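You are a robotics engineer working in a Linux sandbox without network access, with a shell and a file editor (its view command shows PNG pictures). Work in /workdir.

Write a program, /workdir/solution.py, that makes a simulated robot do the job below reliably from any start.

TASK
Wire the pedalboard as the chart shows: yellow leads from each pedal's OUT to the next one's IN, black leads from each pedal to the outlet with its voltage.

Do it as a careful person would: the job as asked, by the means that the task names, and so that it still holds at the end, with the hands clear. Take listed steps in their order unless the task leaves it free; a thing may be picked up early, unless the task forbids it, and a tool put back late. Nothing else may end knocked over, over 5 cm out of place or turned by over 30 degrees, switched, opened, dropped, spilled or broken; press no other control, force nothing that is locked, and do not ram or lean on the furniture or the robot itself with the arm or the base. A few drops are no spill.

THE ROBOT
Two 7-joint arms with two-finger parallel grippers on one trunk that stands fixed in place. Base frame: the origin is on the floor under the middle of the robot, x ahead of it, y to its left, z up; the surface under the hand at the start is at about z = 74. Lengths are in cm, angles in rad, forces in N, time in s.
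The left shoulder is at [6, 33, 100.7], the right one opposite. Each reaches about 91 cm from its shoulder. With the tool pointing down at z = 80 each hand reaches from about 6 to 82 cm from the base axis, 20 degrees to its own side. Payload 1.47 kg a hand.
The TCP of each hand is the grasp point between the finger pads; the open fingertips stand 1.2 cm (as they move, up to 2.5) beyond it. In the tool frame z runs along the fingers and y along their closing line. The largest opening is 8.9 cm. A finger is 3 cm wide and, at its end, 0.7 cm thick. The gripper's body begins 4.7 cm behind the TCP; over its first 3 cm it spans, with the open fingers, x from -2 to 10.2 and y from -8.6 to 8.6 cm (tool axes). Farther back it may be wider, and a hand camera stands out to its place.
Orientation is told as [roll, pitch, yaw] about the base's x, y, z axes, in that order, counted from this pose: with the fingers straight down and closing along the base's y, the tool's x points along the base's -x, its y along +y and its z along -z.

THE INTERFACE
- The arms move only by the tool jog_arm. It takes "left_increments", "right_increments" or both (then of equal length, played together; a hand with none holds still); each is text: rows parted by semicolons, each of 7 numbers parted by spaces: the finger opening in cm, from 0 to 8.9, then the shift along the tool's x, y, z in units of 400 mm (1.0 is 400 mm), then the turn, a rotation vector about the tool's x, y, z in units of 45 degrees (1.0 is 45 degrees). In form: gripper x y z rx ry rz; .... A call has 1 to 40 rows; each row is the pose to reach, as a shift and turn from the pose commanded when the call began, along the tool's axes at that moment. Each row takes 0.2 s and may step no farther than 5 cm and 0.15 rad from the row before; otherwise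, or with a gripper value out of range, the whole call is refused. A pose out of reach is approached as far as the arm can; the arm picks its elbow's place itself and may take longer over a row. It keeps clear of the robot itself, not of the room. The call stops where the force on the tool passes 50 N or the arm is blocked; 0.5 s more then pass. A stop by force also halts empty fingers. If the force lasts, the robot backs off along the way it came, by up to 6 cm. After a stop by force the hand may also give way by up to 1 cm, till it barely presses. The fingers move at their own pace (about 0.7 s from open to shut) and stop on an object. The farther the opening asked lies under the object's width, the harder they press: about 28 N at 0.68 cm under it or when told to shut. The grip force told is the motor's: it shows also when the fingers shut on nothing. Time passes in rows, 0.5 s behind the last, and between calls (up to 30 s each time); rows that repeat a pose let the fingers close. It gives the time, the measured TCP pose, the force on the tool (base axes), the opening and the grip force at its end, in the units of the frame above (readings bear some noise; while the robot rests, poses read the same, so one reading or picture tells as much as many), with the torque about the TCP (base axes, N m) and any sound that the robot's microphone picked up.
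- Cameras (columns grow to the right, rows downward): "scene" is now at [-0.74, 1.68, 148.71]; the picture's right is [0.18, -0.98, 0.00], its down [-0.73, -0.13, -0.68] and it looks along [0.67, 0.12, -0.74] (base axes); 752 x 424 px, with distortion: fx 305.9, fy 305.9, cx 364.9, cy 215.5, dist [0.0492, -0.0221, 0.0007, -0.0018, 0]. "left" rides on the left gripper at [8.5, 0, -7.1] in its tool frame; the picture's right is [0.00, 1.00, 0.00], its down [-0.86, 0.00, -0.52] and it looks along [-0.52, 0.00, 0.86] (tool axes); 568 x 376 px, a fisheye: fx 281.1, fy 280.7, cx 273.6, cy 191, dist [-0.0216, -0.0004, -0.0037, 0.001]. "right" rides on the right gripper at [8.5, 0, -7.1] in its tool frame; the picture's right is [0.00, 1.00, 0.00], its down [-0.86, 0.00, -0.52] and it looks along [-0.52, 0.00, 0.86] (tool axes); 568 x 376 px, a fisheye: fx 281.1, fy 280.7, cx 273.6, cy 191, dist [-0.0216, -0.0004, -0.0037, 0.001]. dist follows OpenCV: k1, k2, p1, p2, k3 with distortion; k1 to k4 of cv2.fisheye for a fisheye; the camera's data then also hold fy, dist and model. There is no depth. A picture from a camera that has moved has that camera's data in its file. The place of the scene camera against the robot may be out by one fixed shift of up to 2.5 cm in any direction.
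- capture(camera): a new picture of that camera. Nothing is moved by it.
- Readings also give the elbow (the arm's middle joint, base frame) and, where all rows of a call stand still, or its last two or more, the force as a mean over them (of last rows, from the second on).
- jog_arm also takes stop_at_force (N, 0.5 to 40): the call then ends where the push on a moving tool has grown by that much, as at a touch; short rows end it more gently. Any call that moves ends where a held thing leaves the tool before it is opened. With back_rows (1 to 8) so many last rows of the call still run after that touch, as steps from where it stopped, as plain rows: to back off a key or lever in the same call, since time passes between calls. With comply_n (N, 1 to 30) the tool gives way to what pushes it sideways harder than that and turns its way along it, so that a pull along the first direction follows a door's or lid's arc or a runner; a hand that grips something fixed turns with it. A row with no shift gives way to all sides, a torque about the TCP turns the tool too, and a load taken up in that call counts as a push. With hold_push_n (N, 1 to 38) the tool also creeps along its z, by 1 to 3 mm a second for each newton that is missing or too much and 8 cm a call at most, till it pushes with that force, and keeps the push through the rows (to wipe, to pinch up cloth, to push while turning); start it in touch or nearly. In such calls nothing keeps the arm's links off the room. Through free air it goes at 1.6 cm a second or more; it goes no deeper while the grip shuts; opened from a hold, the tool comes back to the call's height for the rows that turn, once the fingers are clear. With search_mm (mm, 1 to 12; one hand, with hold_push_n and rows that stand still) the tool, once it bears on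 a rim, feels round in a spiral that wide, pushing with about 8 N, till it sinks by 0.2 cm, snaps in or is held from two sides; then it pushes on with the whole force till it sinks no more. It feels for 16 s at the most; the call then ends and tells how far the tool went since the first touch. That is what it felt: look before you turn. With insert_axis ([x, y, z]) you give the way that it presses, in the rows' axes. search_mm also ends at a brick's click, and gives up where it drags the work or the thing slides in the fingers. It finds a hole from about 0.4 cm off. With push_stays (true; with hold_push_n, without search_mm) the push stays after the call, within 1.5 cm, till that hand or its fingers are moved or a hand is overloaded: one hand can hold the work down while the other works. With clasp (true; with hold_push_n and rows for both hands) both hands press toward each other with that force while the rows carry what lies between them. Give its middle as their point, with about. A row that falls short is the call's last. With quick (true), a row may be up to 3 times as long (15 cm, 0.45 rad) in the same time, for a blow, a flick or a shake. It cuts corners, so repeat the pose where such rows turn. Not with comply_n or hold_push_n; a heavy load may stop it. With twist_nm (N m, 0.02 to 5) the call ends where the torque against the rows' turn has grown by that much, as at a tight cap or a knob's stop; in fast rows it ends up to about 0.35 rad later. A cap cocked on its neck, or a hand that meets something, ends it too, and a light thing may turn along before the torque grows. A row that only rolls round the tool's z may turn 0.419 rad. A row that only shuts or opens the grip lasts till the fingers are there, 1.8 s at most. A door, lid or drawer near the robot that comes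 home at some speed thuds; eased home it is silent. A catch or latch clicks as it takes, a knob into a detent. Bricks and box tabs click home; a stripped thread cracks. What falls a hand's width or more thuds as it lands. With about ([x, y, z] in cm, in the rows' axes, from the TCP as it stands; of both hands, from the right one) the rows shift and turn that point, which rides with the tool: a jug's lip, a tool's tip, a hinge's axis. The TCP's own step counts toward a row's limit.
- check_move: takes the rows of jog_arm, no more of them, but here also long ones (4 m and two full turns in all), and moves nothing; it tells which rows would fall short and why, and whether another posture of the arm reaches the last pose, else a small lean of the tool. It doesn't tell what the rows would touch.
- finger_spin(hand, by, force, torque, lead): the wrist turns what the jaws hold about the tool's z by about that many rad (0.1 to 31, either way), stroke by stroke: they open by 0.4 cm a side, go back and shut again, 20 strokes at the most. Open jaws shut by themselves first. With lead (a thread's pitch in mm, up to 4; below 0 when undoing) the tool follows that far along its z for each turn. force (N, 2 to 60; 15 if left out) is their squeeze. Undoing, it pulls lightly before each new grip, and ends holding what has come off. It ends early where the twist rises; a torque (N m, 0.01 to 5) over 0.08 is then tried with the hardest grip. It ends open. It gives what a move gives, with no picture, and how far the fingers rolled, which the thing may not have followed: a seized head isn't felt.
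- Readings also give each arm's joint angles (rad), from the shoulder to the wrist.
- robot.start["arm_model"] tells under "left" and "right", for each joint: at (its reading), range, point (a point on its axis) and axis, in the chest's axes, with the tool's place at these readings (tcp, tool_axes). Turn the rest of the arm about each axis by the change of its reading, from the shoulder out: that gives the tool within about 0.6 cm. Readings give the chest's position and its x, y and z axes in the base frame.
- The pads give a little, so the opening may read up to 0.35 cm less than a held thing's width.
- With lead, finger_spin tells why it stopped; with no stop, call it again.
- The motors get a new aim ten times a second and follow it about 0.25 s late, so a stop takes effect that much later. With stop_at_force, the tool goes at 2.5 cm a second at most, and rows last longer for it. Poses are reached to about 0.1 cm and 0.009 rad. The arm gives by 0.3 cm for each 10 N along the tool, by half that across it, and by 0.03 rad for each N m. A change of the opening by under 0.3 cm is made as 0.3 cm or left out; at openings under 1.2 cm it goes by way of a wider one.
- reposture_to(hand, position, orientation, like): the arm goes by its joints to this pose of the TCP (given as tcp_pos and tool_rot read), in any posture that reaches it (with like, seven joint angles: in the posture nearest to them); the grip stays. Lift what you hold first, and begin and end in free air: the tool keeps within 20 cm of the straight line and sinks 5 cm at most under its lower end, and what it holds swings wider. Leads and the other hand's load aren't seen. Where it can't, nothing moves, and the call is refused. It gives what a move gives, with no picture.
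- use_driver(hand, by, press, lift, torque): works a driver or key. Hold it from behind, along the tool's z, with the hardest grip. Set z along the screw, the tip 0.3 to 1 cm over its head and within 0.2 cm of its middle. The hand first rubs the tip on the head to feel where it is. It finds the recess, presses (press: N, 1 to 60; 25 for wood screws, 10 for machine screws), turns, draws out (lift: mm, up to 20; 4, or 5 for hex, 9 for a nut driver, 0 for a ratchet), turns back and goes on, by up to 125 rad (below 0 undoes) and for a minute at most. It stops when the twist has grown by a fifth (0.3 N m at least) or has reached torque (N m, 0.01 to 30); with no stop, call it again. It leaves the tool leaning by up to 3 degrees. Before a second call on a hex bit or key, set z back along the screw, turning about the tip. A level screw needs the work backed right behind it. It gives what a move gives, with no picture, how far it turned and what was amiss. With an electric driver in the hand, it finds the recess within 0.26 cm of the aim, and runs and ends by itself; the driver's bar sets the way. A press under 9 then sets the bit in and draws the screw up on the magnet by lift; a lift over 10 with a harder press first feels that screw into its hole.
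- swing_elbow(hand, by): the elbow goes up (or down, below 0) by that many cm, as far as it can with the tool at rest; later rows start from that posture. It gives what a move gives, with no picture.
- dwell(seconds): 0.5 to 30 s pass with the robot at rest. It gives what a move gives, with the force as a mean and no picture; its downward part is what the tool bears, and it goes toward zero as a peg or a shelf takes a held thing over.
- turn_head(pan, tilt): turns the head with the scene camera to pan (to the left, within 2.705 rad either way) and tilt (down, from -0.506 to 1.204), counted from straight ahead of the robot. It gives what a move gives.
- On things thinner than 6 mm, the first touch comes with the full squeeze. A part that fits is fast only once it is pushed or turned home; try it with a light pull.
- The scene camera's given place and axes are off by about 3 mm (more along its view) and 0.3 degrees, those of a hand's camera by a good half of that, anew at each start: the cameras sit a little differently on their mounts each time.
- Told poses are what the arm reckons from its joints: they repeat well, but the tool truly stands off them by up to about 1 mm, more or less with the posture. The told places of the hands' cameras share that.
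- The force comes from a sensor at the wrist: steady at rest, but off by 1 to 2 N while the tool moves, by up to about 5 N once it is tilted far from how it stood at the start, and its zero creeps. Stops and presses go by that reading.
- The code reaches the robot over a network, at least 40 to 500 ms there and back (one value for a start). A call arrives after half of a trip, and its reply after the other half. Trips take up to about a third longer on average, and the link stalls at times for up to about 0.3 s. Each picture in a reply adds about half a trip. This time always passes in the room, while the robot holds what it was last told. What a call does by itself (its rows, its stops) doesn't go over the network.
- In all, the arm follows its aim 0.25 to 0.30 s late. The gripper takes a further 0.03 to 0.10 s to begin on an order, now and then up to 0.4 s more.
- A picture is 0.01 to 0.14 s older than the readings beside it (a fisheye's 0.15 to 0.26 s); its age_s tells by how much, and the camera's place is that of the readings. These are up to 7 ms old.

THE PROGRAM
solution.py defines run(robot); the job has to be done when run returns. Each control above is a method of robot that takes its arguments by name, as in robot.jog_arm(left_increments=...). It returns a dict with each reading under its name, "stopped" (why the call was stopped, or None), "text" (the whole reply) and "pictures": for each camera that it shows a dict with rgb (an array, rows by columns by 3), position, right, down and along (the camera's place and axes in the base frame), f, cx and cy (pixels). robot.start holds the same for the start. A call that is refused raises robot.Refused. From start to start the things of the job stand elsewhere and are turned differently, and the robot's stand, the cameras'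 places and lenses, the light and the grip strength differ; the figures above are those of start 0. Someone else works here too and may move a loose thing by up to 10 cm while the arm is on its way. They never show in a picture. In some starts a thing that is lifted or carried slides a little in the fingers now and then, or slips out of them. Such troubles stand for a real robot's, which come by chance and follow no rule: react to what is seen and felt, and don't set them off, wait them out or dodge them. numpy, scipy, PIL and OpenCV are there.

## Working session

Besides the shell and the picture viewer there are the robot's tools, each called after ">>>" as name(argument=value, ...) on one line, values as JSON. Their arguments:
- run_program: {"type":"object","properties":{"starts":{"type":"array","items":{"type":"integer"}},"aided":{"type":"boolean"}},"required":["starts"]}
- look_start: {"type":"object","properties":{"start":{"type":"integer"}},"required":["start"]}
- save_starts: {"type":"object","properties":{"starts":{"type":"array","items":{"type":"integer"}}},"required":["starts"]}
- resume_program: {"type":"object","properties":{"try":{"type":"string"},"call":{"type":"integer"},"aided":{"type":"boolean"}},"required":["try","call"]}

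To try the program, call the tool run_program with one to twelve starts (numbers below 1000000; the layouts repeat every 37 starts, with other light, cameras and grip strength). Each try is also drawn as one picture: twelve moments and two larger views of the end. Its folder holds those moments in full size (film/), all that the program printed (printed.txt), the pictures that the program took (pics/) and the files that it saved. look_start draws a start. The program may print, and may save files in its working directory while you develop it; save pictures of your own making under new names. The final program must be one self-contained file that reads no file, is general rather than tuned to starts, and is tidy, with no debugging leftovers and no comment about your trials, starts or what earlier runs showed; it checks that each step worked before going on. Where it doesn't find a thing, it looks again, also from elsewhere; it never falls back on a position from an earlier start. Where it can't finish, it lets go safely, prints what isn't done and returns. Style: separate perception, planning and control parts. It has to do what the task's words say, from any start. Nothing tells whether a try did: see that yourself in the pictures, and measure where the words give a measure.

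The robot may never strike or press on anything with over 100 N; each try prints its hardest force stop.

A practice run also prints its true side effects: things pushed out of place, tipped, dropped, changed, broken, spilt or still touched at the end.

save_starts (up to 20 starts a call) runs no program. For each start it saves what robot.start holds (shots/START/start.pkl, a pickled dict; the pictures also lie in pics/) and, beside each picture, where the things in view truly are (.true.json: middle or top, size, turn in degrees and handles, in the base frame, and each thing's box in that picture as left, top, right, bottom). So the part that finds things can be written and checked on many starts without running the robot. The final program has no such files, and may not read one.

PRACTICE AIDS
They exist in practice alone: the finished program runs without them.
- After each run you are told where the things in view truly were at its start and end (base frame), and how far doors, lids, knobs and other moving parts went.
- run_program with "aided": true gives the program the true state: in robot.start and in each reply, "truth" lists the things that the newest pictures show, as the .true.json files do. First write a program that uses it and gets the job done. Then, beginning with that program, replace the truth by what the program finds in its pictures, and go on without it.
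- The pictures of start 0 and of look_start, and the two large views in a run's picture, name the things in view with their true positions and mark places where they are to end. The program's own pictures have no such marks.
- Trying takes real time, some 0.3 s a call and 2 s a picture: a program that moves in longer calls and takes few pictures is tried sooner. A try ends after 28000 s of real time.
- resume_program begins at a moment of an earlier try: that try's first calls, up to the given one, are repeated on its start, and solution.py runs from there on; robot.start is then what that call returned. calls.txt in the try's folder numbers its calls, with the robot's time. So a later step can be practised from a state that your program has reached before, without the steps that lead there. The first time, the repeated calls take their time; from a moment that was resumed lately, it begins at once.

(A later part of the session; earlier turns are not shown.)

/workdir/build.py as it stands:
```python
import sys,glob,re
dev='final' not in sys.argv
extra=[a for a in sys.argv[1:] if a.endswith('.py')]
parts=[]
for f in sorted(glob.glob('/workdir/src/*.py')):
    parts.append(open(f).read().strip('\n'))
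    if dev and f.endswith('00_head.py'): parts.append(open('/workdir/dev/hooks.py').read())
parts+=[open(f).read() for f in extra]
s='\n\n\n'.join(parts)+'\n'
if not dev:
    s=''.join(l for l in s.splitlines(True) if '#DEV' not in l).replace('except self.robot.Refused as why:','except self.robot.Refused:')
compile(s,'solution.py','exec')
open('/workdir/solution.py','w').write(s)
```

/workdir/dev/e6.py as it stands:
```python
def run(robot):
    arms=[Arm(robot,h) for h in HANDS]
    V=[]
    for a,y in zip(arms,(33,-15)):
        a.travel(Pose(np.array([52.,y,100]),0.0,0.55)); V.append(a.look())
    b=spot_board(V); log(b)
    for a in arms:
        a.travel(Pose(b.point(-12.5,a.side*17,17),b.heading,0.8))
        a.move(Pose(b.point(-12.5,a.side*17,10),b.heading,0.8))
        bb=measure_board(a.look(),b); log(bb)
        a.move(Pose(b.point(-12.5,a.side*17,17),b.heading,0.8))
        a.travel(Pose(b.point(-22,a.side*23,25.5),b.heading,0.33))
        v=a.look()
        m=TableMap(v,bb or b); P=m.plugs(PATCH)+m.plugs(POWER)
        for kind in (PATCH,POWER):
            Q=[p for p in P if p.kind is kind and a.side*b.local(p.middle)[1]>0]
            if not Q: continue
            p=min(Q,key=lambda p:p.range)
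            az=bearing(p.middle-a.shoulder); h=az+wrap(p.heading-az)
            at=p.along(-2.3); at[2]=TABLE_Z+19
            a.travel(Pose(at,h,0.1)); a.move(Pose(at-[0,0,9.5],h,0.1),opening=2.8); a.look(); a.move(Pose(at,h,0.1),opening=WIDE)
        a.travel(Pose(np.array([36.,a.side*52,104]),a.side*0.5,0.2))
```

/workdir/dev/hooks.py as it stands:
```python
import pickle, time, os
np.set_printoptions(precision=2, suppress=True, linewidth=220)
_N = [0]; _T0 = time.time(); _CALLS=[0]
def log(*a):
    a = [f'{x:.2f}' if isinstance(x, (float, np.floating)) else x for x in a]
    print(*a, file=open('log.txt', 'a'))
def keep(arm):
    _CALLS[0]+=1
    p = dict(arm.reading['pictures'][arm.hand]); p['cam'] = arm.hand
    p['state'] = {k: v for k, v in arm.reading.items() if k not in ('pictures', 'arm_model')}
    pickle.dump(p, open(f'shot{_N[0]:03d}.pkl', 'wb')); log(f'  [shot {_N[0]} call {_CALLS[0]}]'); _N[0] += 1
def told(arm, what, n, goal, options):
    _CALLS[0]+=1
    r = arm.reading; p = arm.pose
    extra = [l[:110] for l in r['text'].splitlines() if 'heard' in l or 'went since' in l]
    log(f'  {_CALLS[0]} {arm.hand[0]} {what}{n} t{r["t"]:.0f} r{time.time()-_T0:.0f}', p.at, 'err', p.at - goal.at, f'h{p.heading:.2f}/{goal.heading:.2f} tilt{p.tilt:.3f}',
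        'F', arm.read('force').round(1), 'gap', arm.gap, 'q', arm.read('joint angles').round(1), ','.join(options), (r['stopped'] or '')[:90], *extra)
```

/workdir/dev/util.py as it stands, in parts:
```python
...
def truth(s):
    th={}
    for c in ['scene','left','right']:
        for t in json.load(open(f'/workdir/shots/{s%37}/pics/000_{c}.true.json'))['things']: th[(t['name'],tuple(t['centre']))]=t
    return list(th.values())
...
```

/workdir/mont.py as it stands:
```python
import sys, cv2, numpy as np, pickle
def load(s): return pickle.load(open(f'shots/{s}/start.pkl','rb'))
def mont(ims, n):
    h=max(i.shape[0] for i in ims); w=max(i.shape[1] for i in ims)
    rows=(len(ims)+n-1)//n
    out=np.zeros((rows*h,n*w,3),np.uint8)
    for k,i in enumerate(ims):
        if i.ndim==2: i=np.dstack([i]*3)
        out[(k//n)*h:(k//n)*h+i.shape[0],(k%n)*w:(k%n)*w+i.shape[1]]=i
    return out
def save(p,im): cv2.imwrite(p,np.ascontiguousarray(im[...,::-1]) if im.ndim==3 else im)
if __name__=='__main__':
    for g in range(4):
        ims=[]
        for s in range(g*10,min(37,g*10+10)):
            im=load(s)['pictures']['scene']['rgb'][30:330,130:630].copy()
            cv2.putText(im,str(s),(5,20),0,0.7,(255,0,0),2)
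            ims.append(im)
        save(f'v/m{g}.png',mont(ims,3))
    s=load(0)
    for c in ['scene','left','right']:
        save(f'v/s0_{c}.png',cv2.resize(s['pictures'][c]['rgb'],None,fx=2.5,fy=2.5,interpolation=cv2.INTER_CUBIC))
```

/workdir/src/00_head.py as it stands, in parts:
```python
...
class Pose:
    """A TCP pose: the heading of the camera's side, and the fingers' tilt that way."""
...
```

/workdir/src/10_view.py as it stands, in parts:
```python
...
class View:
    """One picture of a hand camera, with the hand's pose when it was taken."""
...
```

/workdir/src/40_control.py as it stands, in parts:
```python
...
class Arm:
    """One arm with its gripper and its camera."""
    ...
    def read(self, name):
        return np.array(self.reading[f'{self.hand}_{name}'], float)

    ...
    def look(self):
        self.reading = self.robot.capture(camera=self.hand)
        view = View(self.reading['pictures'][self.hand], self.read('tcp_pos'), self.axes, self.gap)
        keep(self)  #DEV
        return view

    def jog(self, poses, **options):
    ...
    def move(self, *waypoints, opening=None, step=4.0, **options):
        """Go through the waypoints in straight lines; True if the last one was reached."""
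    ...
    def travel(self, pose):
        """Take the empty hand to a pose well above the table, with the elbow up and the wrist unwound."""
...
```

>>> run_program(starts=[1,12,13,14,15,16,17,18])

```text
start 1: the program crashed; ended at 5 s after 2 calls; force stops 0; side effects: none; picture: runs/008_start1/film.png
truly, at the start (base frame, cm): patch lead middle [34.8, 10.6, 74.3]; patch plug middle [36.9, 19.9, 74.7], turned -42.0 degrees; patch plug middle [40.6, 18.2, 74.7], turned -38.0 degrees; patch lead middle [43.5, -1.7, 74.3]; patch plug middle [37.6, 5.9, 74.7], turned -34.0 degrees; patch plug middle [41.2, 7.6, 74.7], turned 10.0 degrees; patch lead middle [46.8, -21.5, 74.3]; patch plug middle [43.2, -13.6, 74.7], turned 17.0 degrees; patch plug middle [46.7, -11.8, 74.7], turned -147.0 degrees; power lead middle [51.0, 43.3, 74.3]; power plug middle [42.0, 38.7, 74.6], turned 88.0 degrees; power plug middle [40.9, 42.5, 74.6], turned -10.0 degrees; power lead middle [60.7, 30.4, 74.2]; power plug middle [53.3, 23.3, 74.6], turned 115.0 degrees; power plug middle [51.3, 26.8, 74.6], turned -49.0 degrees; power lead middle [60.5, -27.5, 74.3]
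truly, at the end (base frame, cm): patch lead middle [34.8, 10.6, 74.3]; patch plug middle [36.9, 19.9, 74.7], turned -42.0 degrees; patch plug middle [40.6, 18.2, 74.7], turned -38.0 degrees; patch lead middle [43.5, -1.7, 74.3]; patch plug middle [37.6, 5.9, 74.7], turned -34.0 degrees; patch plug middle [41.2, 7.6, 74.7], turned 10.0 degrees; patch lead middle [46.8, -21.5, 74.3]; patch plug middle [43.2, -13.6, 74.7], turned 17.0 degrees; patch plug middle [46.7, -11.8, 74.7], turned -147.0 degrees; power lead middle [51.0, 43.3, 74.3]; power plug middle [42.0, 38.7, 74.6], turned 88.0 degrees; power plug middle [40.9, 42.5, 74.6], turned -10.0 degrees; power lead middle [60.7, 30.4, 74.2]; power plug middle [53.3, 23.3, 74.6], turned 115.0 degrees; power plug middle [51.3, 26.8, 74.6], turned -49.0 degrees; power lead middle [60.5, -27.5, 74.3]
Traceback (most recent call last):
  File "solution.py", line 523, in run
    a.travel(Pose(np.array([52.,y,100]),0.0,0.55)); V.append(a.look())
                                                             ~~~~~~^^
  File "solution.py", line 464, in look
    view = View(self.reading['pictures'][self.hand], self.read('tcp_pos'), self.axes, self.gap)
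                                                     ~~~~~~~~~^^^^^^^^^^^
  File "solution.py", line 443, in read
    return np.array(self.reading[f'{self.hand}_{name}'], float)
                    ~~~~~~~~~~~~^^^^^^^^^^^^^^^^^^^^^^^
KeyError: 'left_tcp_pos'

start 12: the program crashed; ended at 4 s after 2 calls; force stops 0; side effects: none; picture: runs/008_start12/film.png
truly, at the start (base frame, cm): patch lead middle [35.2, 32.3, 74.3]; patch plug middle [36.5, 41.8, 74.7], turned -39.0 degrees; patch plug middle [40.3, 40.5, 74.7], turned -56.0 degrees; patch lead middle [43.3, 12.4, 74.3]; patch plug middle [46.8, 21.3, 74.7], turned -52.0 degrees; patch plug middle [50.1, 19.1, 74.7], turned -69.0 degrees; patch lead middle [46.5, -9.9, 74.5]; patch plug middle [45.7, -3.1, 74.7], turned -150.0 degrees; patch plug middle [49.3, -1.4, 74.7], turned -145.0 degrees; power lead middle [52.6, 47.7, 74.3]; power plug middle [43.2, 51.6, 74.6], turned -123.0 degrees; power plug middle [45.4, 54.9, 74.6], turned -124.0 degrees; power lead middle [59.6, 43.3, 74.3]; power plug middle [50.6, 38.4, 74.6], turned 59.0 degrees; power plug middle [49.6, 42.3, 74.6], turned -160.0 degrees; power lead middle [57.5, -18.3, 74.4]
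truly, at the end (base frame, cm): patch lead middle [35.2, 32.3, 74.3]; patch plug middle [36.5, 41.8, 74.7], turned -39.0 degrees; patch plug middle [40.3, 40.5, 74.7], turned -56.0 degrees; patch lead middle [43.3, 12.4, 74.3]; patch plug middle [46.8, 21.3, 74.7], turned -52.0 degrees; patch plug middle [50.1, 19.1, 74.7], turned -69.0 degrees; patch lead middle [46.5, -9.9, 74.5]; patch plug middle [45.7, -3.1, 74.7], turned -150.0 degrees; patch plug middle [49.3, -1.4, 74.7], turned -145.0 degrees; power lead middle [52.6, 47.7, 74.3]; power plug middle [43.2, 51.6, 74.6], turned -123.0 degrees; power plug middle [45.4, 54.9, 74.6], turned -124.0 degrees; power lead middle [59.6, 43.3, 74.3]; power plug middle [50.6, 38.4, 74.6], turned 59.0 degrees; power plug middle [49.6, 42.3, 74.6], turned -160.0 degrees; power lead middle [57.5, -18.3, 74.4]
Traceback (most recent call last):
  File "solution.py", line 523, in run
    a.travel(Pose(np.array([52.,y,100]),0.0,0.55)); V.append(a.look())
                                                             ~~~~~~^^
  File "solution.py", line 464, in look
    view = View(self.reading['pictures'][self.hand], self.read('tcp_pos'), self.axes, self.gap)
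                                                     ~~~~~~~~~^^^^^^^^^^^
  File "solution.py", line 443, in read
    return np.array(self.reading[f'{self.hand}_{name}'], float)
                    ~~~~~~~~~~~~^^^^^^^^^^^^^^^^^^^^^^^
KeyError: 'left_tcp_pos'

start 13: the program crashed; ended at 4 s after 2 calls; force stops 0; side effects: none; picture: runs/008_start13/film.png
truly, at the start (base frame, cm): patch lead middle [59.5, 11.9, 74.3]; patch plug middle [52.7, 18.6, 74.7], turned 14.0 degrees; patch plug middle [56.0, 20.8, 74.7], turned -3.0 degrees; patch lead middle [49.9, -2.9, 74.3]; patch plug middle [51.6, 6.5, 74.7], turned -41.0 degrees; patch plug middle [55.3, 5.0, 74.7], turned -58.0 degrees; patch lead middle [58.5, -21.2, 74.3]; patch plug middle [54.8, -12.3, 74.7], turned -8.0 degrees; patch plug middle [58.7, -11.6, 74.7], turned -24.0 degrees; power lead middle [58.3, 38.6, 74.3]; power plug middle [48.2, 39.4, 74.6], turned 56.0 degrees; power plug middle [49.3, 43.2, 74.6], turned -90.0 degrees; power lead middle [64.8, 28.9, 74.3]; power plug middle [55.6, 31.5, 74.6], turned 53.0 degrees; power plug middle [57.5, 35.0, 74.6], turned -113.0 degrees; power lead middle [64.2, -25.6, 74.4]
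truly, at the end (base frame, cm): patch lead middle [59.5, 11.9, 74.3]; patch plug middle [52.7, 18.6, 74.7], turned 14.0 degrees; patch plug middle [56.0, 20.8, 74.7], turned -3.0 degrees; patch lead middle [49.9, -2.9, 74.3]; patch plug middle [51.6, 6.5, 74.7], turned -41.0 degrees; patch plug middle [55.3, 5.0, 74.7], turned -58.0 degrees; patch lead middle [58.5, -21.2, 74.3]; patch plug middle [54.8, -12.3, 74.7], turned -8.0 degrees; patch plug middle [58.7, -11.6, 74.7], turned -24.0 degrees; power lead middle [58.3, 38.6, 74.3]; power plug middle [48.2, 39.4, 74.6], turned 56.0 degrees; power plug middle [49.3, 43.2, 74.6], turned -90.0 degrees; power lead middle [64.8, 28.9, 74.3]; power plug middle [55.6, 31.5, 74.6], turned 53.0 degrees; power plug middle [57.5, 35.0, 74.6], turned -113.0 degrees; power lead middle [64.2, -25.6, 74.4]
Traceback (most recent call last):
  File "solution.py", line 523, in run
    a.travel(Pose(np.array([52.,y,100]),0.0,0.55)); V.append(a.look())
                                                             ~~~~~~^^
  File "solution.py", line 464, in look
    view = View(self.reading['pictures'][self.hand], self.read('tcp_pos'), self.axes, self.gap)
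                                                     ~~~~~~~~~^^^^^^^^^^^
  File "solution.py", line 443, in read
    return np.array(self.reading[f'{self.hand}_{name}'], float)
                    ~~~~~~~~~~~~^^^^^^^^^^^^^^^^^^^^^^^
KeyError: 'left_tcp_pos'

start 14: the program crashed; ended at 4 s after 2 calls; force stops 0; side effects: none; picture: runs/008_start14/film.png
truly, at the start (base frame, cm): patch lead middle [43.9, 21.0, 74.3]; patch plug middle [45.2, 30.5, 74.7], turned -39.0 degrees; patch plug middle [48.9, 29.2, 74.7], turned -56.0 degrees; patch lead middle [54.3, -2.1, 74.3]; patch plug middle [51.8, 7.2, 74.7], turned -16.0 degrees; patch plug middle [55.8, 7.4, 74.7], turned -33.0 degrees; patch lead middle [49.8, -15.3, 74.3]; patch plug middle [43.6, -8.0, 74.7], turned 7.0 degrees; patch plug middle [47.2, -6.1, 74.7], turned -6.0 degrees; power lead middle [62.8, 44.8, 74.3]; power plug middle [52.8, 45.6, 74.6], turned 75.0 degrees; power plug middle [53.8, 49.5, 74.6], turned -23.0 degrees; power lead middle [77.6, 40.9, 74.3]; power plug middle [67.9, 38.5, 74.6], turned -39.0 degrees; power plug middle [67.5, 43.0, 74.6], turned 160.0 degrees; power lead middle [64.5, -24.7, 74.3]
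truly, at the end (base frame, cm): patch lead middle [43.9, 21.0, 74.3]; patch plug middle [45.2, 30.5, 74.7], turned -39.0 degrees; patch plug middle [48.9, 29.2, 74.7], turned -56.0 degrees; patch lead middle [54.3, -2.1, 74.3]; patch plug middle [51.8, 7.2, 74.7], turned -16.0 degrees; patch plug middle [55.8, 7.4, 74.7], turned -33.0 degrees; patch lead middle [49.8, -15.3, 74.3]; patch plug middle [43.6, -8.0, 74.7], turned 7.0 degrees; patch plug middle [47.2, -6.1, 74.7], turned -6.0 degrees; power lead middle [62.8, 44.8, 74.3]; power plug middle [52.8, 45.6, 74.6], turned 75.0 degrees; power plug middle [53.8, 49.5, 74.6], turned -23.0 degrees; power lead middle [77.6, 40.9, 74.3]; power plug middle [67.9, 38.5, 74.6], turned -39.0 degrees; power plug middle [67.5, 43.0, 74.6], turned 160.0 degrees; power lead middle [64.5, -24.7, 74.3]
Traceback (most recent call last):
  File "solution.py", line 523, in run
    a.travel(Pose(np.array([52.,y,100]),0.0,0.55)); V.append(a.look())
                                                             ~~~~~~^^
  File "solution.py", line 464, in look
    view = View(self.reading['pictures'][self.hand], self.read('tcp_pos'), self.axes, self.gap)
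                                                     ~~~~~~~~~^^^^^^^^^^^
  File "solution.py", line 443, in read
    return np.array(self.reading[f'{self.hand}_{name}'], float)
                    ~~~~~~~~~~~~^^^^^^^^^^^^^^^^^^^^^^^
KeyError: 'left_tcp_pos'

start 15: the program crashed; ended at 4 s after 2 calls; force stops 0; side effects: none; picture: runs/008_start15/film.png
truly, at the start (base frame, cm): patch lead middle [39.7, 20.7, 74.3]; patch plug middle [38.2, 30.2, 74.7], turned -22.0 degrees; patch plug middle [42.2, 30.0, 74.7], turned -39.0 degrees; patch lead middle [43.7, -1.1, 74.3]; patch plug middle [40.9, 8.1, 74.7], turned -14.0 degrees; patch plug middle [44.9, 8.4, 74.7], turned -32.0 degrees; patch lead middle [51.5, -8.7, 74.3]; patch plug middle [53.2, 0.7, 74.7], turned -43.0 degrees; patch plug middle [56.9, -0.8, 74.7], turned -54.0 degrees; power lead middle [74.5, 41.4, 74.3]; power plug middle [64.6, 39.8, 74.6], turned 70.0 degrees; power plug middle [64.7, 43.8, 74.6], turned -28.0 degrees; power lead middle [60.1, 22.6, 74.3]; power plug middle [50.6, 25.9, 74.6], turned 42.0 degrees; power plug middle [52.6, 29.4, 74.6], turned -49.0 degrees; power lead middle [61.6, -23.3, 74.2]
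truly, at the end (base frame, cm): patch lead middle [39.7, 20.7, 74.3]; patch plug middle [38.2, 30.2, 74.7], turned -22.0 degrees; patch plug middle [42.2, 30.0, 74.7], turned -39.0 degrees; patch lead middle [43.7, -1.1, 74.3]; patch plug middle [40.9, 8.1, 74.7], turned -14.0 degrees; patch plug middle [44.9, 8.4, 74.7], turned -32.0 degrees; patch lead middle [51.5, -8.7, 74.3]; patch plug middle [53.2, 0.7, 74.7], turned -43.0 degrees; patch plug middle [56.9, -0.8, 74.7], turned -54.0 degrees; power lead middle [74.5, 41.4, 74.3]; power plug middle [64.6, 39.8, 74.6], turned 70.0 degrees; power plug middle [64.7, 43.8, 74.6], turned -28.0 degrees; power lead middle [60.1, 22.6, 74.3]; power plug middle [50.6, 25.9, 74.6], turned 42.0 degrees; power plug middle [52.6, 29.4, 74.6], turned -49.0 degrees; power lead middle [61.6, -23.3, 74.2]
Traceback (most recent call last):
  File "solution.py", line 523, in run
    a.travel(Pose(np.array([52.,y,100]),0.0,0.55)); V.append(a.look())
                                                             ~~~~~~^^
  File "solution.py", line 464, in look
    view = View(self.reading['pictures'][self.hand], self.read('tcp_pos'), self.axes, self.gap)
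                                                     ~~~~~~~~~^^^^^^^^^^^
  File "solution.py", line 443, in read
    return np.array(self.reading[f'{self.hand}_{name}'], float)
                    ~~~~~~~~~~~~^^^^^^^^^^^^^^^^^^^^^^^
KeyError: 'left_tcp_pos'

start 16: the program crashed; ended at 4 s after 2 calls; force stops 0; side effects: none; picture: runs/008_start16/film.png
truly, at the start (base frame, cm): patch lead middle [44.1, 19.0, 74.4]; patch plug middle [45.3, 26.7, 74.7], turned -7.0 degrees; patch plug middle [49.3, 26.8, 74.7], turned -171.0 degrees; patch lead middle [41.2, 4.8, 74.3]; patch plug middle [42.8, 14.2, 74.7], turned -74.0 degrees; patch plug middle [46.5, 12.7, 74.7], turned -37.0 degrees; patch lead middle [36.3, -18.3, 74.3]; patch plug middle [37.4, -8.8, 74.7], turned -38.0 degrees; patch plug middle [41.2, -10.2, 74.7], turned -56.0 degrees; power lead middle [55.1, 48.8, 74.4]; power plug middle [45.3, 46.8, 74.6], turned -81.0 degrees; power plug middle [45.2, 50.8, 74.6], turned 89.0 degrees; power lead middle [56.3, 42.2, 74.4]; power plug middle [48.9, 35.2, 74.6], turned -58.0 degrees; power plug middle [46.8, 38.7, 74.6], turned -60.0 degrees; power lead middle [55.6, -20.1, 74.4]
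truly, at the end (base frame, cm): patch lead middle [44.1, 19.0, 74.4]; patch plug middle [45.3, 26.7, 74.7], turned -7.0 degrees; patch plug middle [49.3, 26.8, 74.7], turned -171.0 degrees; patch lead middle [41.2, 4.8, 74.3]; patch plug middle [42.8, 14.2, 74.7], turned -74.0 degrees; patch plug middle [46.5, 12.7, 74.7], turned -37.0 degrees; patch lead middle [36.3, -18.3, 74.3]; patch plug middle [37.4, -8.8, 74.7], turned -38.0 degrees; patch plug middle [41.2, -10.2, 74.7], turned -56.0 degrees; power lead middle [55.1, 48.8, 74.4]; power plug middle [45.3, 46.8, 74.6], turned -81.0 degrees; power plug middle [45.2, 50.8, 74.6], turned 89.0 degrees; power lead middle [56.3, 42.2, 74.4]; power plug middle [48.9, 35.2, 74.6], turned -58.0 degrees; power plug middle [46.8, 38.7, 74.6], turned -60.0 degrees; power lead middle [55.6, -20.1, 74.4]
Traceback (most recent call last):
  File "solution.py", line 523, in run
    a.travel(Pose(np.array([52.,y,100]),0.0,0.55)); V.append(a.look())
                                                             ~~~~~~^^
  File "solution.py", line 464, in look
    view = View(self.reading['pictures'][self.hand], self.read('tcp_pos'), self.axes, self.gap)
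                                                     ~~~~~~~~~^^^^^^^^^^^
  File "solution.py", line 443, in read
    return np.array(self.reading[f'{self.hand}_{name}'], float)
                    ~~~~~~~~~~~~^^^^^^^^^^^^^^^^^^^^^^^
KeyError: 'left_tcp_pos'

start 17: the program crashed; ended at 4 s after 2 calls; force stops 0; side effects: none; picture: runs/008_start17/film.png
truly, at the start (base frame, cm): patch lead middle [47.6, 12.6, 74.3]; patch plug middle [46.1, 22.1, 74.7], turned -22.0 degrees; patch plug middle [50.1, 21.9, 74.7], turned -39.0 degrees; patch lead middle [39.1, -3.3, 74.3]; patch plug middle [35.7, 5.7, 74.7], turned -11.0 degrees; patch plug middle [39.7, 6.2, 74.7], turned -28.0 degrees; patch lead middle [38.4, -27.2, 74.3]; patch plug middle [35.5, -18.1, 74.7], turned -14.0 degrees; patch plug middle [39.5, -17.7, 74.7], turned -31.0 degrees; power lead middle [69.2, 31.9, 74.4]; power plug middle [59.2, 29.8, 74.6], turned -87.0 degrees; power plug middle [59.3, 33.2, 74.6], turned -89.0 degrees; power lead middle [59.8, 33.1, 74.2]; power plug middle [49.7, 32.0, 74.6], turned 71.0 degrees; power plug middle [50.2, 35.9, 74.6], turned -73.0 degrees; power lead middle [56.7, -28.8, 74.2]
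truly, at the end (base frame, cm): patch lead middle [47.6, 12.6, 74.3]; patch plug middle [46.1, 22.1, 74.7], turned -22.0 degrees; patch plug middle [50.1, 21.9, 74.7], turned -39.0 degrees; patch lead middle [39.1, -3.3, 74.3]; patch plug middle [35.7, 5.7, 74.7], turned -11.0 degrees; patch plug middle [39.7, 6.2, 74.7], turned -28.0 degrees; patch lead middle [38.4, -27.2, 74.3]; patch plug middle [35.5, -18.1, 74.7], turned -14.0 degrees; patch plug middle [39.5, -17.7, 74.7], turned -31.0 degrees; power lead middle [69.2, 31.9, 74.4]; power plug middle [59.2, 29.8, 74.6], turned -87.0 degrees; power plug middle [59.3, 33.2, 74.6], turned -89.0 degrees; power lead middle [59.8, 33.1, 74.2]; power plug middle [49.7, 32.0, 74.6], turned 71.0 degrees; power plug middle [50.2, 35.9, 74.6], turned -73.0 degrees; power lead middle [56.7, -28.8, 74.2]
Traceback (most recent call last):
  File "solution.py", line 523, in run
    a.travel(Pose(np.array([52.,y,100]),0.0,0.55)); V.append(a.look())
                                                             ~~~~~~^^
  File "solution.py", line 464, in look
    view = View(self.reading['pictures'][self.hand], self.read('tcp_pos'), self.axes, self.gap)
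                                                     ~~~~~~~~~^^^^^^^^^^^
  File "solution.py", line 443, in read
    return np.array(self.reading[f'{self.hand}_{name}'], float)
                    ~~~~~~~~~~~~^^^^^^^^^^^^^^^^^^^^^^^
KeyError: 'left_tcp_pos'

start 18: the program crashed; ended at 4 s after 2 calls; force stops 0; side effects: none; picture: runs/008_start18/film.png
truly, at the start (base frame, cm): patch lead middle [42.1, 21.2, 74.3]; patch plug middle [44.6, 30.4, 74.7], turned -46.0 degrees; patch plug middle [48.2, 28.6, 74.7], turned -63.0 degrees; patch lead middle [52.7, 3.2, 74.3]; patch plug middle [53.7, 12.8, 74.7], turned -37.0 degrees; patch plug middle [57.5, 11.5, 74.7], turned -54.0 degrees; patch lead middle [50.4, -22.0, 74.3]; patch plug middle [47.9, -12.8, 74.7], turned -16.0 degrees; patch plug middle [51.9, -12.6, 74.7], turned -33.0 degrees; power lead middle [60.8, 44.2, 74.3]; power plug middle [51.0, 46.5, 74.6], turned 47.0 degrees; power plug middle [52.6, 50.2, 74.6], turned -49.0 degrees; power lead middle [65.3, 36.4, 74.2]; power plug middle [56.6, 30.9, 74.6], turned 99.0 degrees; power plug middle [55.6, 34.8, 74.6], turned -76.0 degrees; power lead middle [68.6, -23.1, 74.3]
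truly, at the end (base frame, cm): patch lead middle [42.1, 21.2, 74.3]; patch plug middle [44.6, 30.4, 74.7], turned -46.0 degrees; patch plug middle [48.2, 28.6, 74.7], turned -63.0 degrees; patch lead middle [52.7, 3.2, 74.3]; patch plug middle [53.7, 12.8, 74.7], turned -37.0 degrees; patch plug middle [57.5, 11.5, 74.7], turned -54.0 degrees; patch lead middle [50.4, -22.0, 74.3]; patch plug middle [47.9, -12.8, 74.7], turned -16.0 degrees; patch plug middle [51.9, -12.6, 74.7], turned -33.0 degrees; power lead middle [60.8, 44.2, 74.3]; power plug middle [51.0, 46.5, 74.6], turned 47.0 degrees; power plug middle [52.6, 50.2, 74.6], turned -49.0 degrees; power lead middle [65.3, 36.4, 74.2]; power plug middle [56.6, 30.9, 74.6], turned 99.0 degrees; power plug middle [55.6, 34.8, 74.6], turned -76.0 degrees; power lead middle [68.6, -23.1, 74.3]
Traceback (most recent call last):
  File "solution.py", line 523, in run
    a.travel(Pose(np.array([52.,y,100]),0.0,0.55)); V.append(a.look())
                                                             ~~~~~~^^
  File "solution.py", line 464, in look
    view = View(self.reading['pictures'][self.hand], self.read('tcp_pos'), self.axes, self.gap)
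                                                     ~~~~~~~~~^^^^^^^^^^^
  File "solution.py", line 443, in read
    return np.array(self.reading[f'{self.hand}_{name}'], float)
                    ~~~~~~~~~~~~^^^^^^^^^^^^^^^^^^^^^^^
KeyError: 'left_tcp_pos'
```

```bash
cd /workdir; python - <<'E'
s=open('src/40_control.py').read()
s=s.replace("""        self.reading = self.robot.capture(camera=self.hand)
        view = View(self.reading['pictures'][self.hand], self.read('tcp_pos'), self.axes, self.gap)
        keep(self)  #DEV
        return view
""","""        picture = self.robot.capture(camera=self.hand)['pictures'][self.hand]
        keep(self, picture)  #DEV
        return View(picture, self.read('tcp_pos'), self.axes, self.gap)
""")
open('src/40_control.py','w').write(s)
s=open('dev/hooks.py').read()
s=s.replace("def keep(arm):","def keep(arm, picture):").replace("dict(arm.reading['pictures'][arm.hand])","dict(picture)")
open('dev/hooks.py','w').write(s)
E
python build.py dev/e6.py; cat runs/008_start1/log.txt
```

```text
  1 l travel0 t4 r4 [51.99 33.03 99.96] err [-0.01  0.03 -0.04] h-0.00/0.00 tilt0.550 F [ 0.1 -0.3  0.2] gap 8.90 q [-0.  -0.4  0.   2.6  0.   0.4 -0. ]  
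```

>>> run_program(starts=[1])

```text
start 1: the program ran to its end; ended at 57 s after 30 calls; force stops 0; side effects: none; picture: runs/009_start1/film.png
truly, at the start (base frame, cm): patch lead middle [34.8, 10.6, 74.3]; patch plug middle [36.9, 19.9, 74.7], turned -42.0 degrees; patch plug middle [40.6, 18.2, 74.7], turned -38.0 degrees; patch lead middle [43.5, -1.7, 74.3]; patch plug middle [37.6, 5.9, 74.7], turned -34.0 degrees; patch plug middle [41.2, 7.6, 74.7], turned 10.0 degrees; patch lead middle [46.8, -21.5, 74.3]; patch plug middle [43.2, -13.6, 74.7], turned 17.0 degrees; patch plug middle [46.7, -11.8, 74.7], turned -147.0 degrees; power lead middle [51.0, 43.3, 74.3]; power plug middle [42.0, 38.7, 74.6], turned 88.0 degrees; power plug middle [40.9, 42.5, 74.6], turned -10.0 degrees; power lead middle [60.7, 30.4, 74.2]; power plug middle [53.3, 23.3, 74.6], turned 115.0 degrees; power plug middle [51.3, 26.8, 74.6], turned -49.0 degrees; power lead middle [60.5, -27.5, 74.3]
truly, at the end (base frame, cm): patch lead middle [34.8, 10.6, 74.3]; patch plug middle [36.9, 19.9, 74.7], turned -42.0 degrees; patch plug middle [40.6, 18.2, 74.7], turned -38.0 degrees; patch lead middle [43.5, -1.7, 74.3]; patch plug middle [37.6, 5.9, 74.7], turned -34.0 degrees; patch plug middle [41.2, 7.6, 74.7], turned 10.0 degrees; patch lead middle [46.8, -21.5, 74.3]; patch plug middle [43.2, -13.6, 74.7], turned 17.0 degrees; patch plug middle [46.7, -11.8, 74.7], turned -147.0 degrees; power lead middle [51.0, 43.3, 74.3]; power plug middle [42.0, 38.7, 74.6], turned 88.0 degrees; power plug middle [40.9, 42.5, 74.6], turned -10.0 degrees; power lead middle [60.7, 30.4, 74.2]; power plug middle [53.3, 23.3, 74.6], turned 115.0 degrees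; power plug middle [51.3, 26.8, 74.6], turned -49.0 degrees; power lead middle [60.5, -27.5, 74.3]
```

```bash
cd /workdir; cut -c1-190 runs/009_start1/log.txt
```

```text
  1 l travel0 t4 r4 [51.99 33.03 99.96] err [-0.01  0.03 -0.04] h-0.00/0.00 tilt0.550 F [ 0.1 -0.3  0.2] gap 8.90 q [-0.  -0.4  0.   2.6  0.   0.4 -0. ]  
  [shot 0 call 2]
  3 r travel0 t9 r10 [ 52.04 -15.   100.04] err [0.04 0.   0.04] h0.00/0.00 tilt0.550 F [ 0.3 -0.2 -0.1] gap 8.90 q [ 0.4 -0.2 -0.   2.4 -0.4  0.5  0.8]  
  [shot 1 call 4]
Board(x=np.float64(62.5), y=np.float64(3.0), heading=np.float64(-0.026179938779914945))
  5 l travel0 t12 r14 [50.43 20.34 90.96] err [-0.02  0.02 -0.04] h-0.02/-0.03 tilt0.803 F [-0.3 -0.8  0.2] gap 8.90 q [-0.9 -0.4  1.2  2.8 -0.3 -0.3  0.7]  
  6 l jog2 t13 r15 [50.51 20.33 84.06] err [0.06 0.01 0.06] h-0.03/-0.03 tilt0.803 F [-0.6 -0.2  1. ] gap 8.90 q [-1.5 -0.5  1.8  2.8 -0.2 -0.6  0.8]  
  [shot 2 call 7]
Board(x=np.float64(61.9824511473123), y=np.float64(3.2882427777305216), heading=np.float64(-0.025203718417560313))
  8 l jog2 t15 r18 [50.44 20.34 90.9 ] err [-0.01  0.02 -0.1 ] h-0.03/-0.03 tilt0.794 F [-0.4 -0.5  0.5] gap 8.90 q [-0.9 -0.4  1.2  2.8 -0.2 -0.3  0.6]  
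  9 l travel0 t17 r21 [41.04 26.54 99.49] err [-0.07 -0.03 -0.01] h-0.02/-0.03 tilt0.332 F [-0.4 -0.1  0. ] gap 8.90 q [ 0.2 -0.7  0.   2.6 -0.1  0.8  0.2]  
  [shot 3 call 10]
  11 l travel0 t21 r25 [39.73 16.43 93.05] err [ 0.02 -0.02  0.05] h1.13/1.13 tilt0.101 F [-0.3  0.1  0.1] gap 8.90 q [ 0.5 -0.3  0.   2.4 -0.1  1.   1.7]  
  12 l jog3 t22 r27 [39.7  16.49 83.39] err [-0.01  0.04 -0.11] h1.13/1.13 tilt0.099 F [-0.3 -0.2  0.4] gap 2.75 q [ 0.5 -0.1  0.   2.6 -0.2  0.7  1.7]  
  [shot 4 call 13]
  14 l jog3 t24 r30 [39.59 16.48 93.01] err [-0.12  0.03  0.01] h1.14/1.13 tilt0.101 F [-0.5  0.3 -0.4] gap 8.90 q [ 0.5 -0.3  0.   2.4 -0.1  1.   1.7]  
  15 l travel0 t27 r33 [ 35.97  52.01 103.96] err [-0.03  0.01 -0.04] h0.50/0.50 tilt0.202 F [-0.4 -0.2  0.1] gap 8.90 q [-0.6 -0.6  0.   2.4  0.   1.1 -0.1]  
  16 r travel0 t30 r36 [ 49.56 -13.68  90.94] err [ 0.   -0.01 -0.06] h-0.03/-0.03 tilt0.801 F [ 0.4 -0.4  0.2] gap 8.90 q [-0.9 -0.5  1.3  2.7 -0.6 -0.1  1.2]  
  17 r jog2 t31 r37 [ 49.54 -13.72  84.05] err [-0.02 -0.05  0.05] h-0.02/-0.03 tilt0.799 F [ 0.2 -0.2 -0.4] gap 8.90 q [-1.2 -0.7  1.7  2.7 -0.5 -0.4  1.3]  
  [shot 5 call 18]
Board(x=np.float64(61.9189830662873), y=np.float64(3.360628153573559), heading=np.float64(-0.02494109262462189))
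  19 r jog2 t33 r39 [ 49.58 -13.61  91.  ] err [0.02 0.06 0.  ] h-0.02/-0.03 tilt0.801 F [ 0.  -0.2 -0.3] gap 8.90 q [-0.9 -0.5  1.3  2.7 -0.6 -0.1  1.2]  
  20 r travel0 t35 r42 [ 39.88 -19.42  99.5 ] err [-0.03 -0.    0.  ] h-0.02/-0.03 tilt0.330 F [ 0.4 -0.1  0. ] gap 8.90 q [ 0.4 -0.6  0.   2.6 -0.2  0.9  0.6]  
  [shot 6 call 21]
  22 r travel0 t40 r48 [ 44.   -15.22  92.96] err [ 0.    0.02 -0.04] h2.05/2.05 tilt0.098 F [ 0.1 -0.3  0. ] gap 8.90 q [ 0.5 -0.1 -0.1  2.3  0.1  1.  -1.7]  
  23 r jog3 t41 r49 [ 43.98 -15.25  83.57] err [-0.02 -0.01  0.07] h2.05/2.05 tilt0.105 F [0.1 0.3 0.2] gap 2.82 q [ 0.5  0.1 -0.1  2.4  0.2  0.7 -1.8]  
  [shot 7 call 24]
  25 r jog3 t43 r52 [ 43.98 -15.22  93.02] err [-0.02  0.02  0.02] h2.05/2.05 tilt0.096 F [0.1 0.2 0.1] gap 8.83 q [ 0.4 -0.1 -0.1  2.3  0.1  1.  -1.7]  
  26 r travel0 t49 r58 [ 38.08 -30.2   93.01] err [ 0.01 -0.05  0.01] h-2.68/-2.68 tilt0.101 F [0.  0.3 0.1] gap 8.90 q [-0.4 -0.4  0.4  2.5  0.1  1.1  2.6]  
  27 r jog3 t51 r60 [ 38.01 -30.05  83.5 ] err [-0.06  0.1   0.  ] h-2.67/-2.68 tilt0.101 F [ 0.2  0.1 -0.2] gap 2.75 q [-0.4 -0.2  0.5  2.7  0.1  0.8  2.7]  
  [shot 8 call 28]
  29 r jog3 t53 r63 [ 38.05 -30.16  92.98] err [-0.02 -0.01 -0.02] h-2.67/-2.68 tilt0.094 F [-0.2  0.1  0.1] gap 8.90 q [-0.4 -0.4  0.4  2.5  0.2  1.1  2.6]  
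  30 r travel0 t57 r67 [ 35.97 -52.01 104.03] err [-0.03 -0.01  0.03] h-0.50/-0.50 tilt0.199 F [ 0.1  0.2 -0.1] gap 8.90 q [-0.6 -0.6 -0.   2.4  0.   1.1 -0.1]  
```

```bash
cd /workdir; python - <<'E'
exec(open('/workdir/dev/util.py').read())
D=[]
for s in range(37):
    P=[t['centre'] for t in truth(s) if 'plug' in t['name']]
    D.append(min(min(np.hypot(p[0]-6,p[1]-33),np.hypot(p[0]-6,p[1]+33)) for p in P))
print(np.sort(D).round(0), np.argsort(D)[:6])
E
cat > dev/e7.py <<'E'
def run(robot):
    a=Arm(robot,'left')
    for h in (0.0,1.57,2.9,-1.57):
        log('heading',h)
        a.travel(Pose(np.array([42.,33,93]),h,0.1))
        for x in (36,31,27,23):
            if not a.move(Pose(np.array([x,33,79.]),h,0.1)): log(a.reading['text'][:200]); break
        a.move(Pose(np.array([42.,33,93]),h,0.1))
    for at,t in (((39,33,84),0.55),((39,20,84),0.55),((39,10,84),0.7),((30,33,99.5),0.33)):
        log('view'); log(a.travel(Pose(np.array(at)+[0,0,7.],0.0,t)), a.move(Pose(np.array(at,float),0.0,t)))
E
python build.py dev/e7.py
```

```text
[25. 29. 30. 31. 32. 32. 33. 33. 34. 34. 34. 34. 35. 37. 38. 39. 39. 39. 39. 39. 40. 40. 40. 41. 41. 41. 42. 42. 43. 44. 44. 45. 45. 45. 45. 47. 52.] [33 26 24 21 12 15]
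```

>>> run_program(starts=[1])

```text
start 1: the program ran to its end; ended at 69 s after 32 calls; force stops 0; side effects: none; picture: runs/010_start1/film.png
truly, at the start (base frame, cm): patch lead middle [34.8, 10.6, 74.3]; patch plug middle [36.9, 19.9, 74.7], turned -42.0 degrees; patch plug middle [40.6, 18.2, 74.7], turned -38.0 degrees; patch lead middle [43.5, -1.7, 74.3]; patch plug middle [37.6, 5.9, 74.7], turned -34.0 degrees; patch plug middle [41.2, 7.6, 74.7], turned 10.0 degrees; patch lead middle [46.8, -21.5, 74.3]; patch plug middle [43.2, -13.6, 74.7], turned 17.0 degrees; patch plug middle [46.7, -11.8, 74.7], turned -147.0 degrees; power lead middle [51.0, 43.3, 74.3]; power plug middle [42.0, 38.7, 74.6], turned 88.0 degrees; power plug middle [40.9, 42.5, 74.6], turned -10.0 degrees; power lead middle [60.7, 30.4, 74.2]; power plug middle [53.3, 23.3, 74.6], turned 115.0 degrees; power plug middle [51.3, 26.8, 74.6], turned -49.0 degrees; power lead middle [60.5, -27.5, 74.3]
truly, at the end (base frame, cm): patch lead middle [34.8, 10.6, 74.3]; patch plug middle [36.9, 19.9, 74.7], turned -42.0 degrees; patch plug middle [40.6, 18.2, 74.7], turned -38.0 degrees; patch lead middle [43.5, -1.7, 74.3]; patch plug middle [37.6, 5.9, 74.7], turned -34.0 degrees; patch plug middle [41.2, 7.6, 74.7], turned 10.0 degrees; patch lead middle [46.8, -21.5, 74.3]; patch plug middle [43.2, -13.6, 74.7], turned 17.0 degrees; patch plug middle [46.7, -11.8, 74.7], turned -147.0 degrees; power lead middle [51.0, 43.3, 74.3]; power plug middle [42.0, 38.7, 74.6], turned 88.0 degrees; power plug middle [40.9, 42.5, 74.6], turned -10.0 degrees; power lead middle [60.7, 30.4, 74.2]; power plug middle [53.3, 23.3, 74.6], turned 115.0 degrees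; power plug middle [51.3, 26.8, 74.6], turned -49.0 degrees; power lead middle [60.5, -27.5, 74.3]
```

```bash
cd /workdir; sed -e 's/F \[[^]]*\]//' -e 's/gap [0-9.]*//' runs/010_start1/log.txt | cut -c1-200
```

```text
heading 0.00
  1 l travel0 t4 r5 [41.95 33.   92.98] err [-0.05  0.   -0.02] h-0.00/0.00 tilt0.096   q [ 0.  -0.4 -0.   2.6 -0.   0.9  0. ]  
  2 l jog4 t6 r7 [36.04 32.98 78.98] err [ 0.04 -0.02 -0.02] h-0.00/0.00 tilt0.101   q [ 0.  -0.2 -0.   2.9 -0.   0.3  0. ]  
  3 l jog2 t7 r9 [31.04 32.96 78.97] err [ 0.04 -0.04 -0.03] h0.01/0.00 tilt0.105   q [ 0.  -0.4 -0.   3.1 -0.   0.4  0. ]  
  4 l jog2 t10 r13 [27.04 33.01 79.05] err [0.04 0.01 0.05] h-0.00/0.00 tilt0.098   q [ 0.6 -1.  -1.1  3.1 -1.2  0.9  0.7]  
  5 l jog2 t11 r14 [26.93 33.03 79.06] err [3.93 0.03 0.06] h-0.00/0.00 tilt0.096   q [ 0.6 -1.  -1.1  3.1 -1.2  0.9  0.7]  
t: 10.9
left_tcp_pos: [26.93, 33.03, 79.06]
left_tool_rot: [0.002, 0.096, 3.138]
left_force: [-0.1, -0.2, 0.0]
left_torque: [0.02, -0.02, 0.0]
left_finger_gap: 8.9
left_gripper_force: 0.1
left_joint a
  6 l jog6 t13 r17 [41.99 32.96 93.07] err [-0.01 -0.04  0.07] h0.01/0.00 tilt0.096   q [ 1.1 -0.8 -1.   2.5 -0.8  1.1  0.6]  
heading 1.57
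  7 l travel0 t15 r20 [42.02 32.95 92.96] err [ 0.02 -0.05 -0.04] h1.57/1.57 tilt0.101   q [ 0.1 -0.3 -0.   2.5 -0.1  1.   1.7]  
  8 l jog4 t17 r22 [35.88 33.06 79.01] err [-0.12  0.06  0.01] h1.57/1.57 tilt0.103   q [ 0.  -0.2  0.   2.8 -0.2  0.5  1.8]  
  9 l jog2 t18 r24 [31.04 32.98 78.96] err [ 0.04 -0.02 -0.04] h1.57/1.57 tilt0.094   q [ 0.  -0.4  0.   3.  -0.2  0.5  1.8]  
  10 l jog2 t19 r26 [27.   33.04 79.06] err [0.   0.04 0.06] h1.57/1.57 tilt0.103   q [ 0.1 -0.6  0.   3.1 -0.2  0.6  1.8]  
  11 l jog2 t21 r29 [23.05 32.92 78.98] err [ 0.05 -0.08 -0.02] h1.57/1.57 tilt0.098   q [ 0.9 -1.6 -1.3  3.2 -1.4  1.7  2.5]  
  12 l jog6 t23 r33 [41.97 33.04 93.08] err [-0.03  0.04  0.08] h1.57/1.57 tilt0.099   q [ 1.6 -1.3 -1.1  2.4 -1.1  1.8  2.5]  
heading 2.90
  13 l travel0 t27 r40 [42.08 32.99 93.  ] err [ 0.08 -0.01  0.  ] h2.90/2.90 tilt0.099   q [-0.4 -0.3  0.4  2.4  0.1  1.1  2.8]  
  14 l jog4 t28 r42 [35.85 32.92 78.97] err [-0.15 -0.08 -0.03] h2.90/2.90 tilt0.103   q [-0.4 -0.1  0.4  2.8  0.1  0.6  2.9]  
  15 l jog2 t30 r45 [31.1  33.03 79.04] err [0.1  0.03 0.04] h2.91/2.90 tilt0.096   q [-0.3 -0.3  0.4  2.9  0.2  0.6  2.8]  
  16 l jog2 t31 r46 [26.94 33.07 78.95] err [-0.06  0.07 -0.05] h2.90/2.90 tilt0.098   q [-0.3 -0.5  0.4  3.1  0.3  0.7  2.7]  
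  17 l jog1 t32 r48 [23.64 32.96 79.03] err [ 0.64 -0.04  0.03] h2.90/2.90 tilt0.098   q [-0.2 -0.7  0.4  3.2  0.4  0.8  2.7]  
t: 31.7
left_tcp_pos: [23.64, 32.96, 79.03]
left_tool_rot: [0.004, 0.098, -0.244]
left_force: [-0.6, 0.2, 0.1]
left_torque: [-0.02, -0.07, 0.01]
left_finger_gap: 8.9
left_gripper_force: 0.2
left_joint
  18 l jog6 t34 r51 [42.15 33.12 92.87] err [ 0.15  0.12 -0.13] h2.90/2.90 tilt0.106   q [-0.5 -0.3  0.5  2.4  0.1  1.1  2.8]  
heading -1.57
  19 l travel0 t40 r60 [42.   32.99 92.99] err [ 0.   -0.01 -0.01] h-1.57/-1.57 tilt0.101   q [-0.1 -0.3 -0.   2.5  0.1  1.  -1.7]  
  20 l jog4 t42 r62 [35.92 32.99 78.96] err [-0.08 -0.01 -0.04] h-1.57/-1.57 tilt0.101   q [-0.  -0.2 -0.   2.8  0.2  0.5 -1.8]  
  21 l jog2 t43 r64 [31.04 33.1  79.  ] err [0.04 0.1  0.  ] h-1.57/-1.57 tilt0.101   q [-0.  -0.4 -0.   3.   0.2  0.5 -1.8]  
  22 l jog2 t44 r66 [26.99 33.   78.96] err [-0.01  0.   -0.04] h-1.57/-1.57 tilt0.100   q [-0.  -0.6 -0.   3.1  0.2  0.6 -1.8]  
  23 l jog1 t47 r70 [23.05 32.87 79.07] err [ 0.05 -0.13  0.07] h-1.57/-1.57 tilt0.100   q [ 0.6 -1.7 -1.4  3.2 -1.3  1.6 -0.9]  
  24 l jog6 t50 r75 [41.95 33.04 92.86] err [-0.05  0.04 -0.14] h-1.57/-1.57 tilt0.096   q [ 1.5 -1.3 -1.1  2.4 -1.   1.6 -0.7]  
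view
  25 l travel0 t54 r81 [39.01 32.94 91.04] err [ 0.01 -0.06  0.04] h-0.00/0.00 tilt0.553   q [-0.3 -0.8  0.5  3.   0.8  0.4 -0.5]  
  26 l jog2 t55 r84 [38.94 33.06 83.94] err [-0.06  0.06 -0.06] h0.01/0.00 tilt0.550   q [ 0.3 -0.4  0.   3.1  1.  -0.2 -0.7]  
True True
view
  27 l travel0 t58 r88 [39.01 19.97 91.02] err [ 0.01 -0.03  0.02] h-0.00/0.00 tilt0.552   q [ 0.6 -0.6 -0.2  2.9 -0.8  0.4  1.1]  
  28 l jog2 t60 r91 [39.   19.93 83.95] err [ 0.   -0.07 -0.05] h0.00/0.00 tilt0.546   q [ 0.2 -0.3  0.   2.9 -1.4  0.1  1.6]  
True True
view
  29 l travel0 t62 r94 [38.99  9.97 91.02] err [-0.01 -0.03  0.02] h0.00/0.00 tilt0.702   q [ 0.  -0.5  0.7  2.8 -0.7  0.2  1.4]  
  30 l jog2 t63 r96 [39.   10.02 83.92] err [ 0.    0.02 -0.08] h0.00/0.00 tilt0.700   q [-0.6 -0.6  1.3  2.8 -0.9 -0.1  1.7]  
True True
view
  31 l travel0 t67 r102 [ 30.    32.97 106.47] err [ 0.   -0.03 -0.03] h0.00/0.00 tilt0.328   q [ 0.  -1.2  0.   2.7 -0.   1.3  0. ]  
  32 l jog2 t68 r104 [30.02 32.94 99.52] err [ 0.02 -0.06  0.02] h0.00/0.00 tilt0.330   q [ 0.  -1.2  0.   2.9  0.   1.2  0. ]  
True True
```

```bash
cd /workdir; sed -i 's/b.point(-12.5,a.side\*17,17),b.heading,0.8/b.point(-13,a.side*15,17),b.heading,0.65/g; s/b.point(-12.5,a.side\*17,10),b.heading,0.8/b.point(-13,a.side*15,9.5),b.heading,0.65/' dev/e6.py; python build.py dev/e6.py; grep -c 0.65 dev/e6.py
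```

```text
3
```

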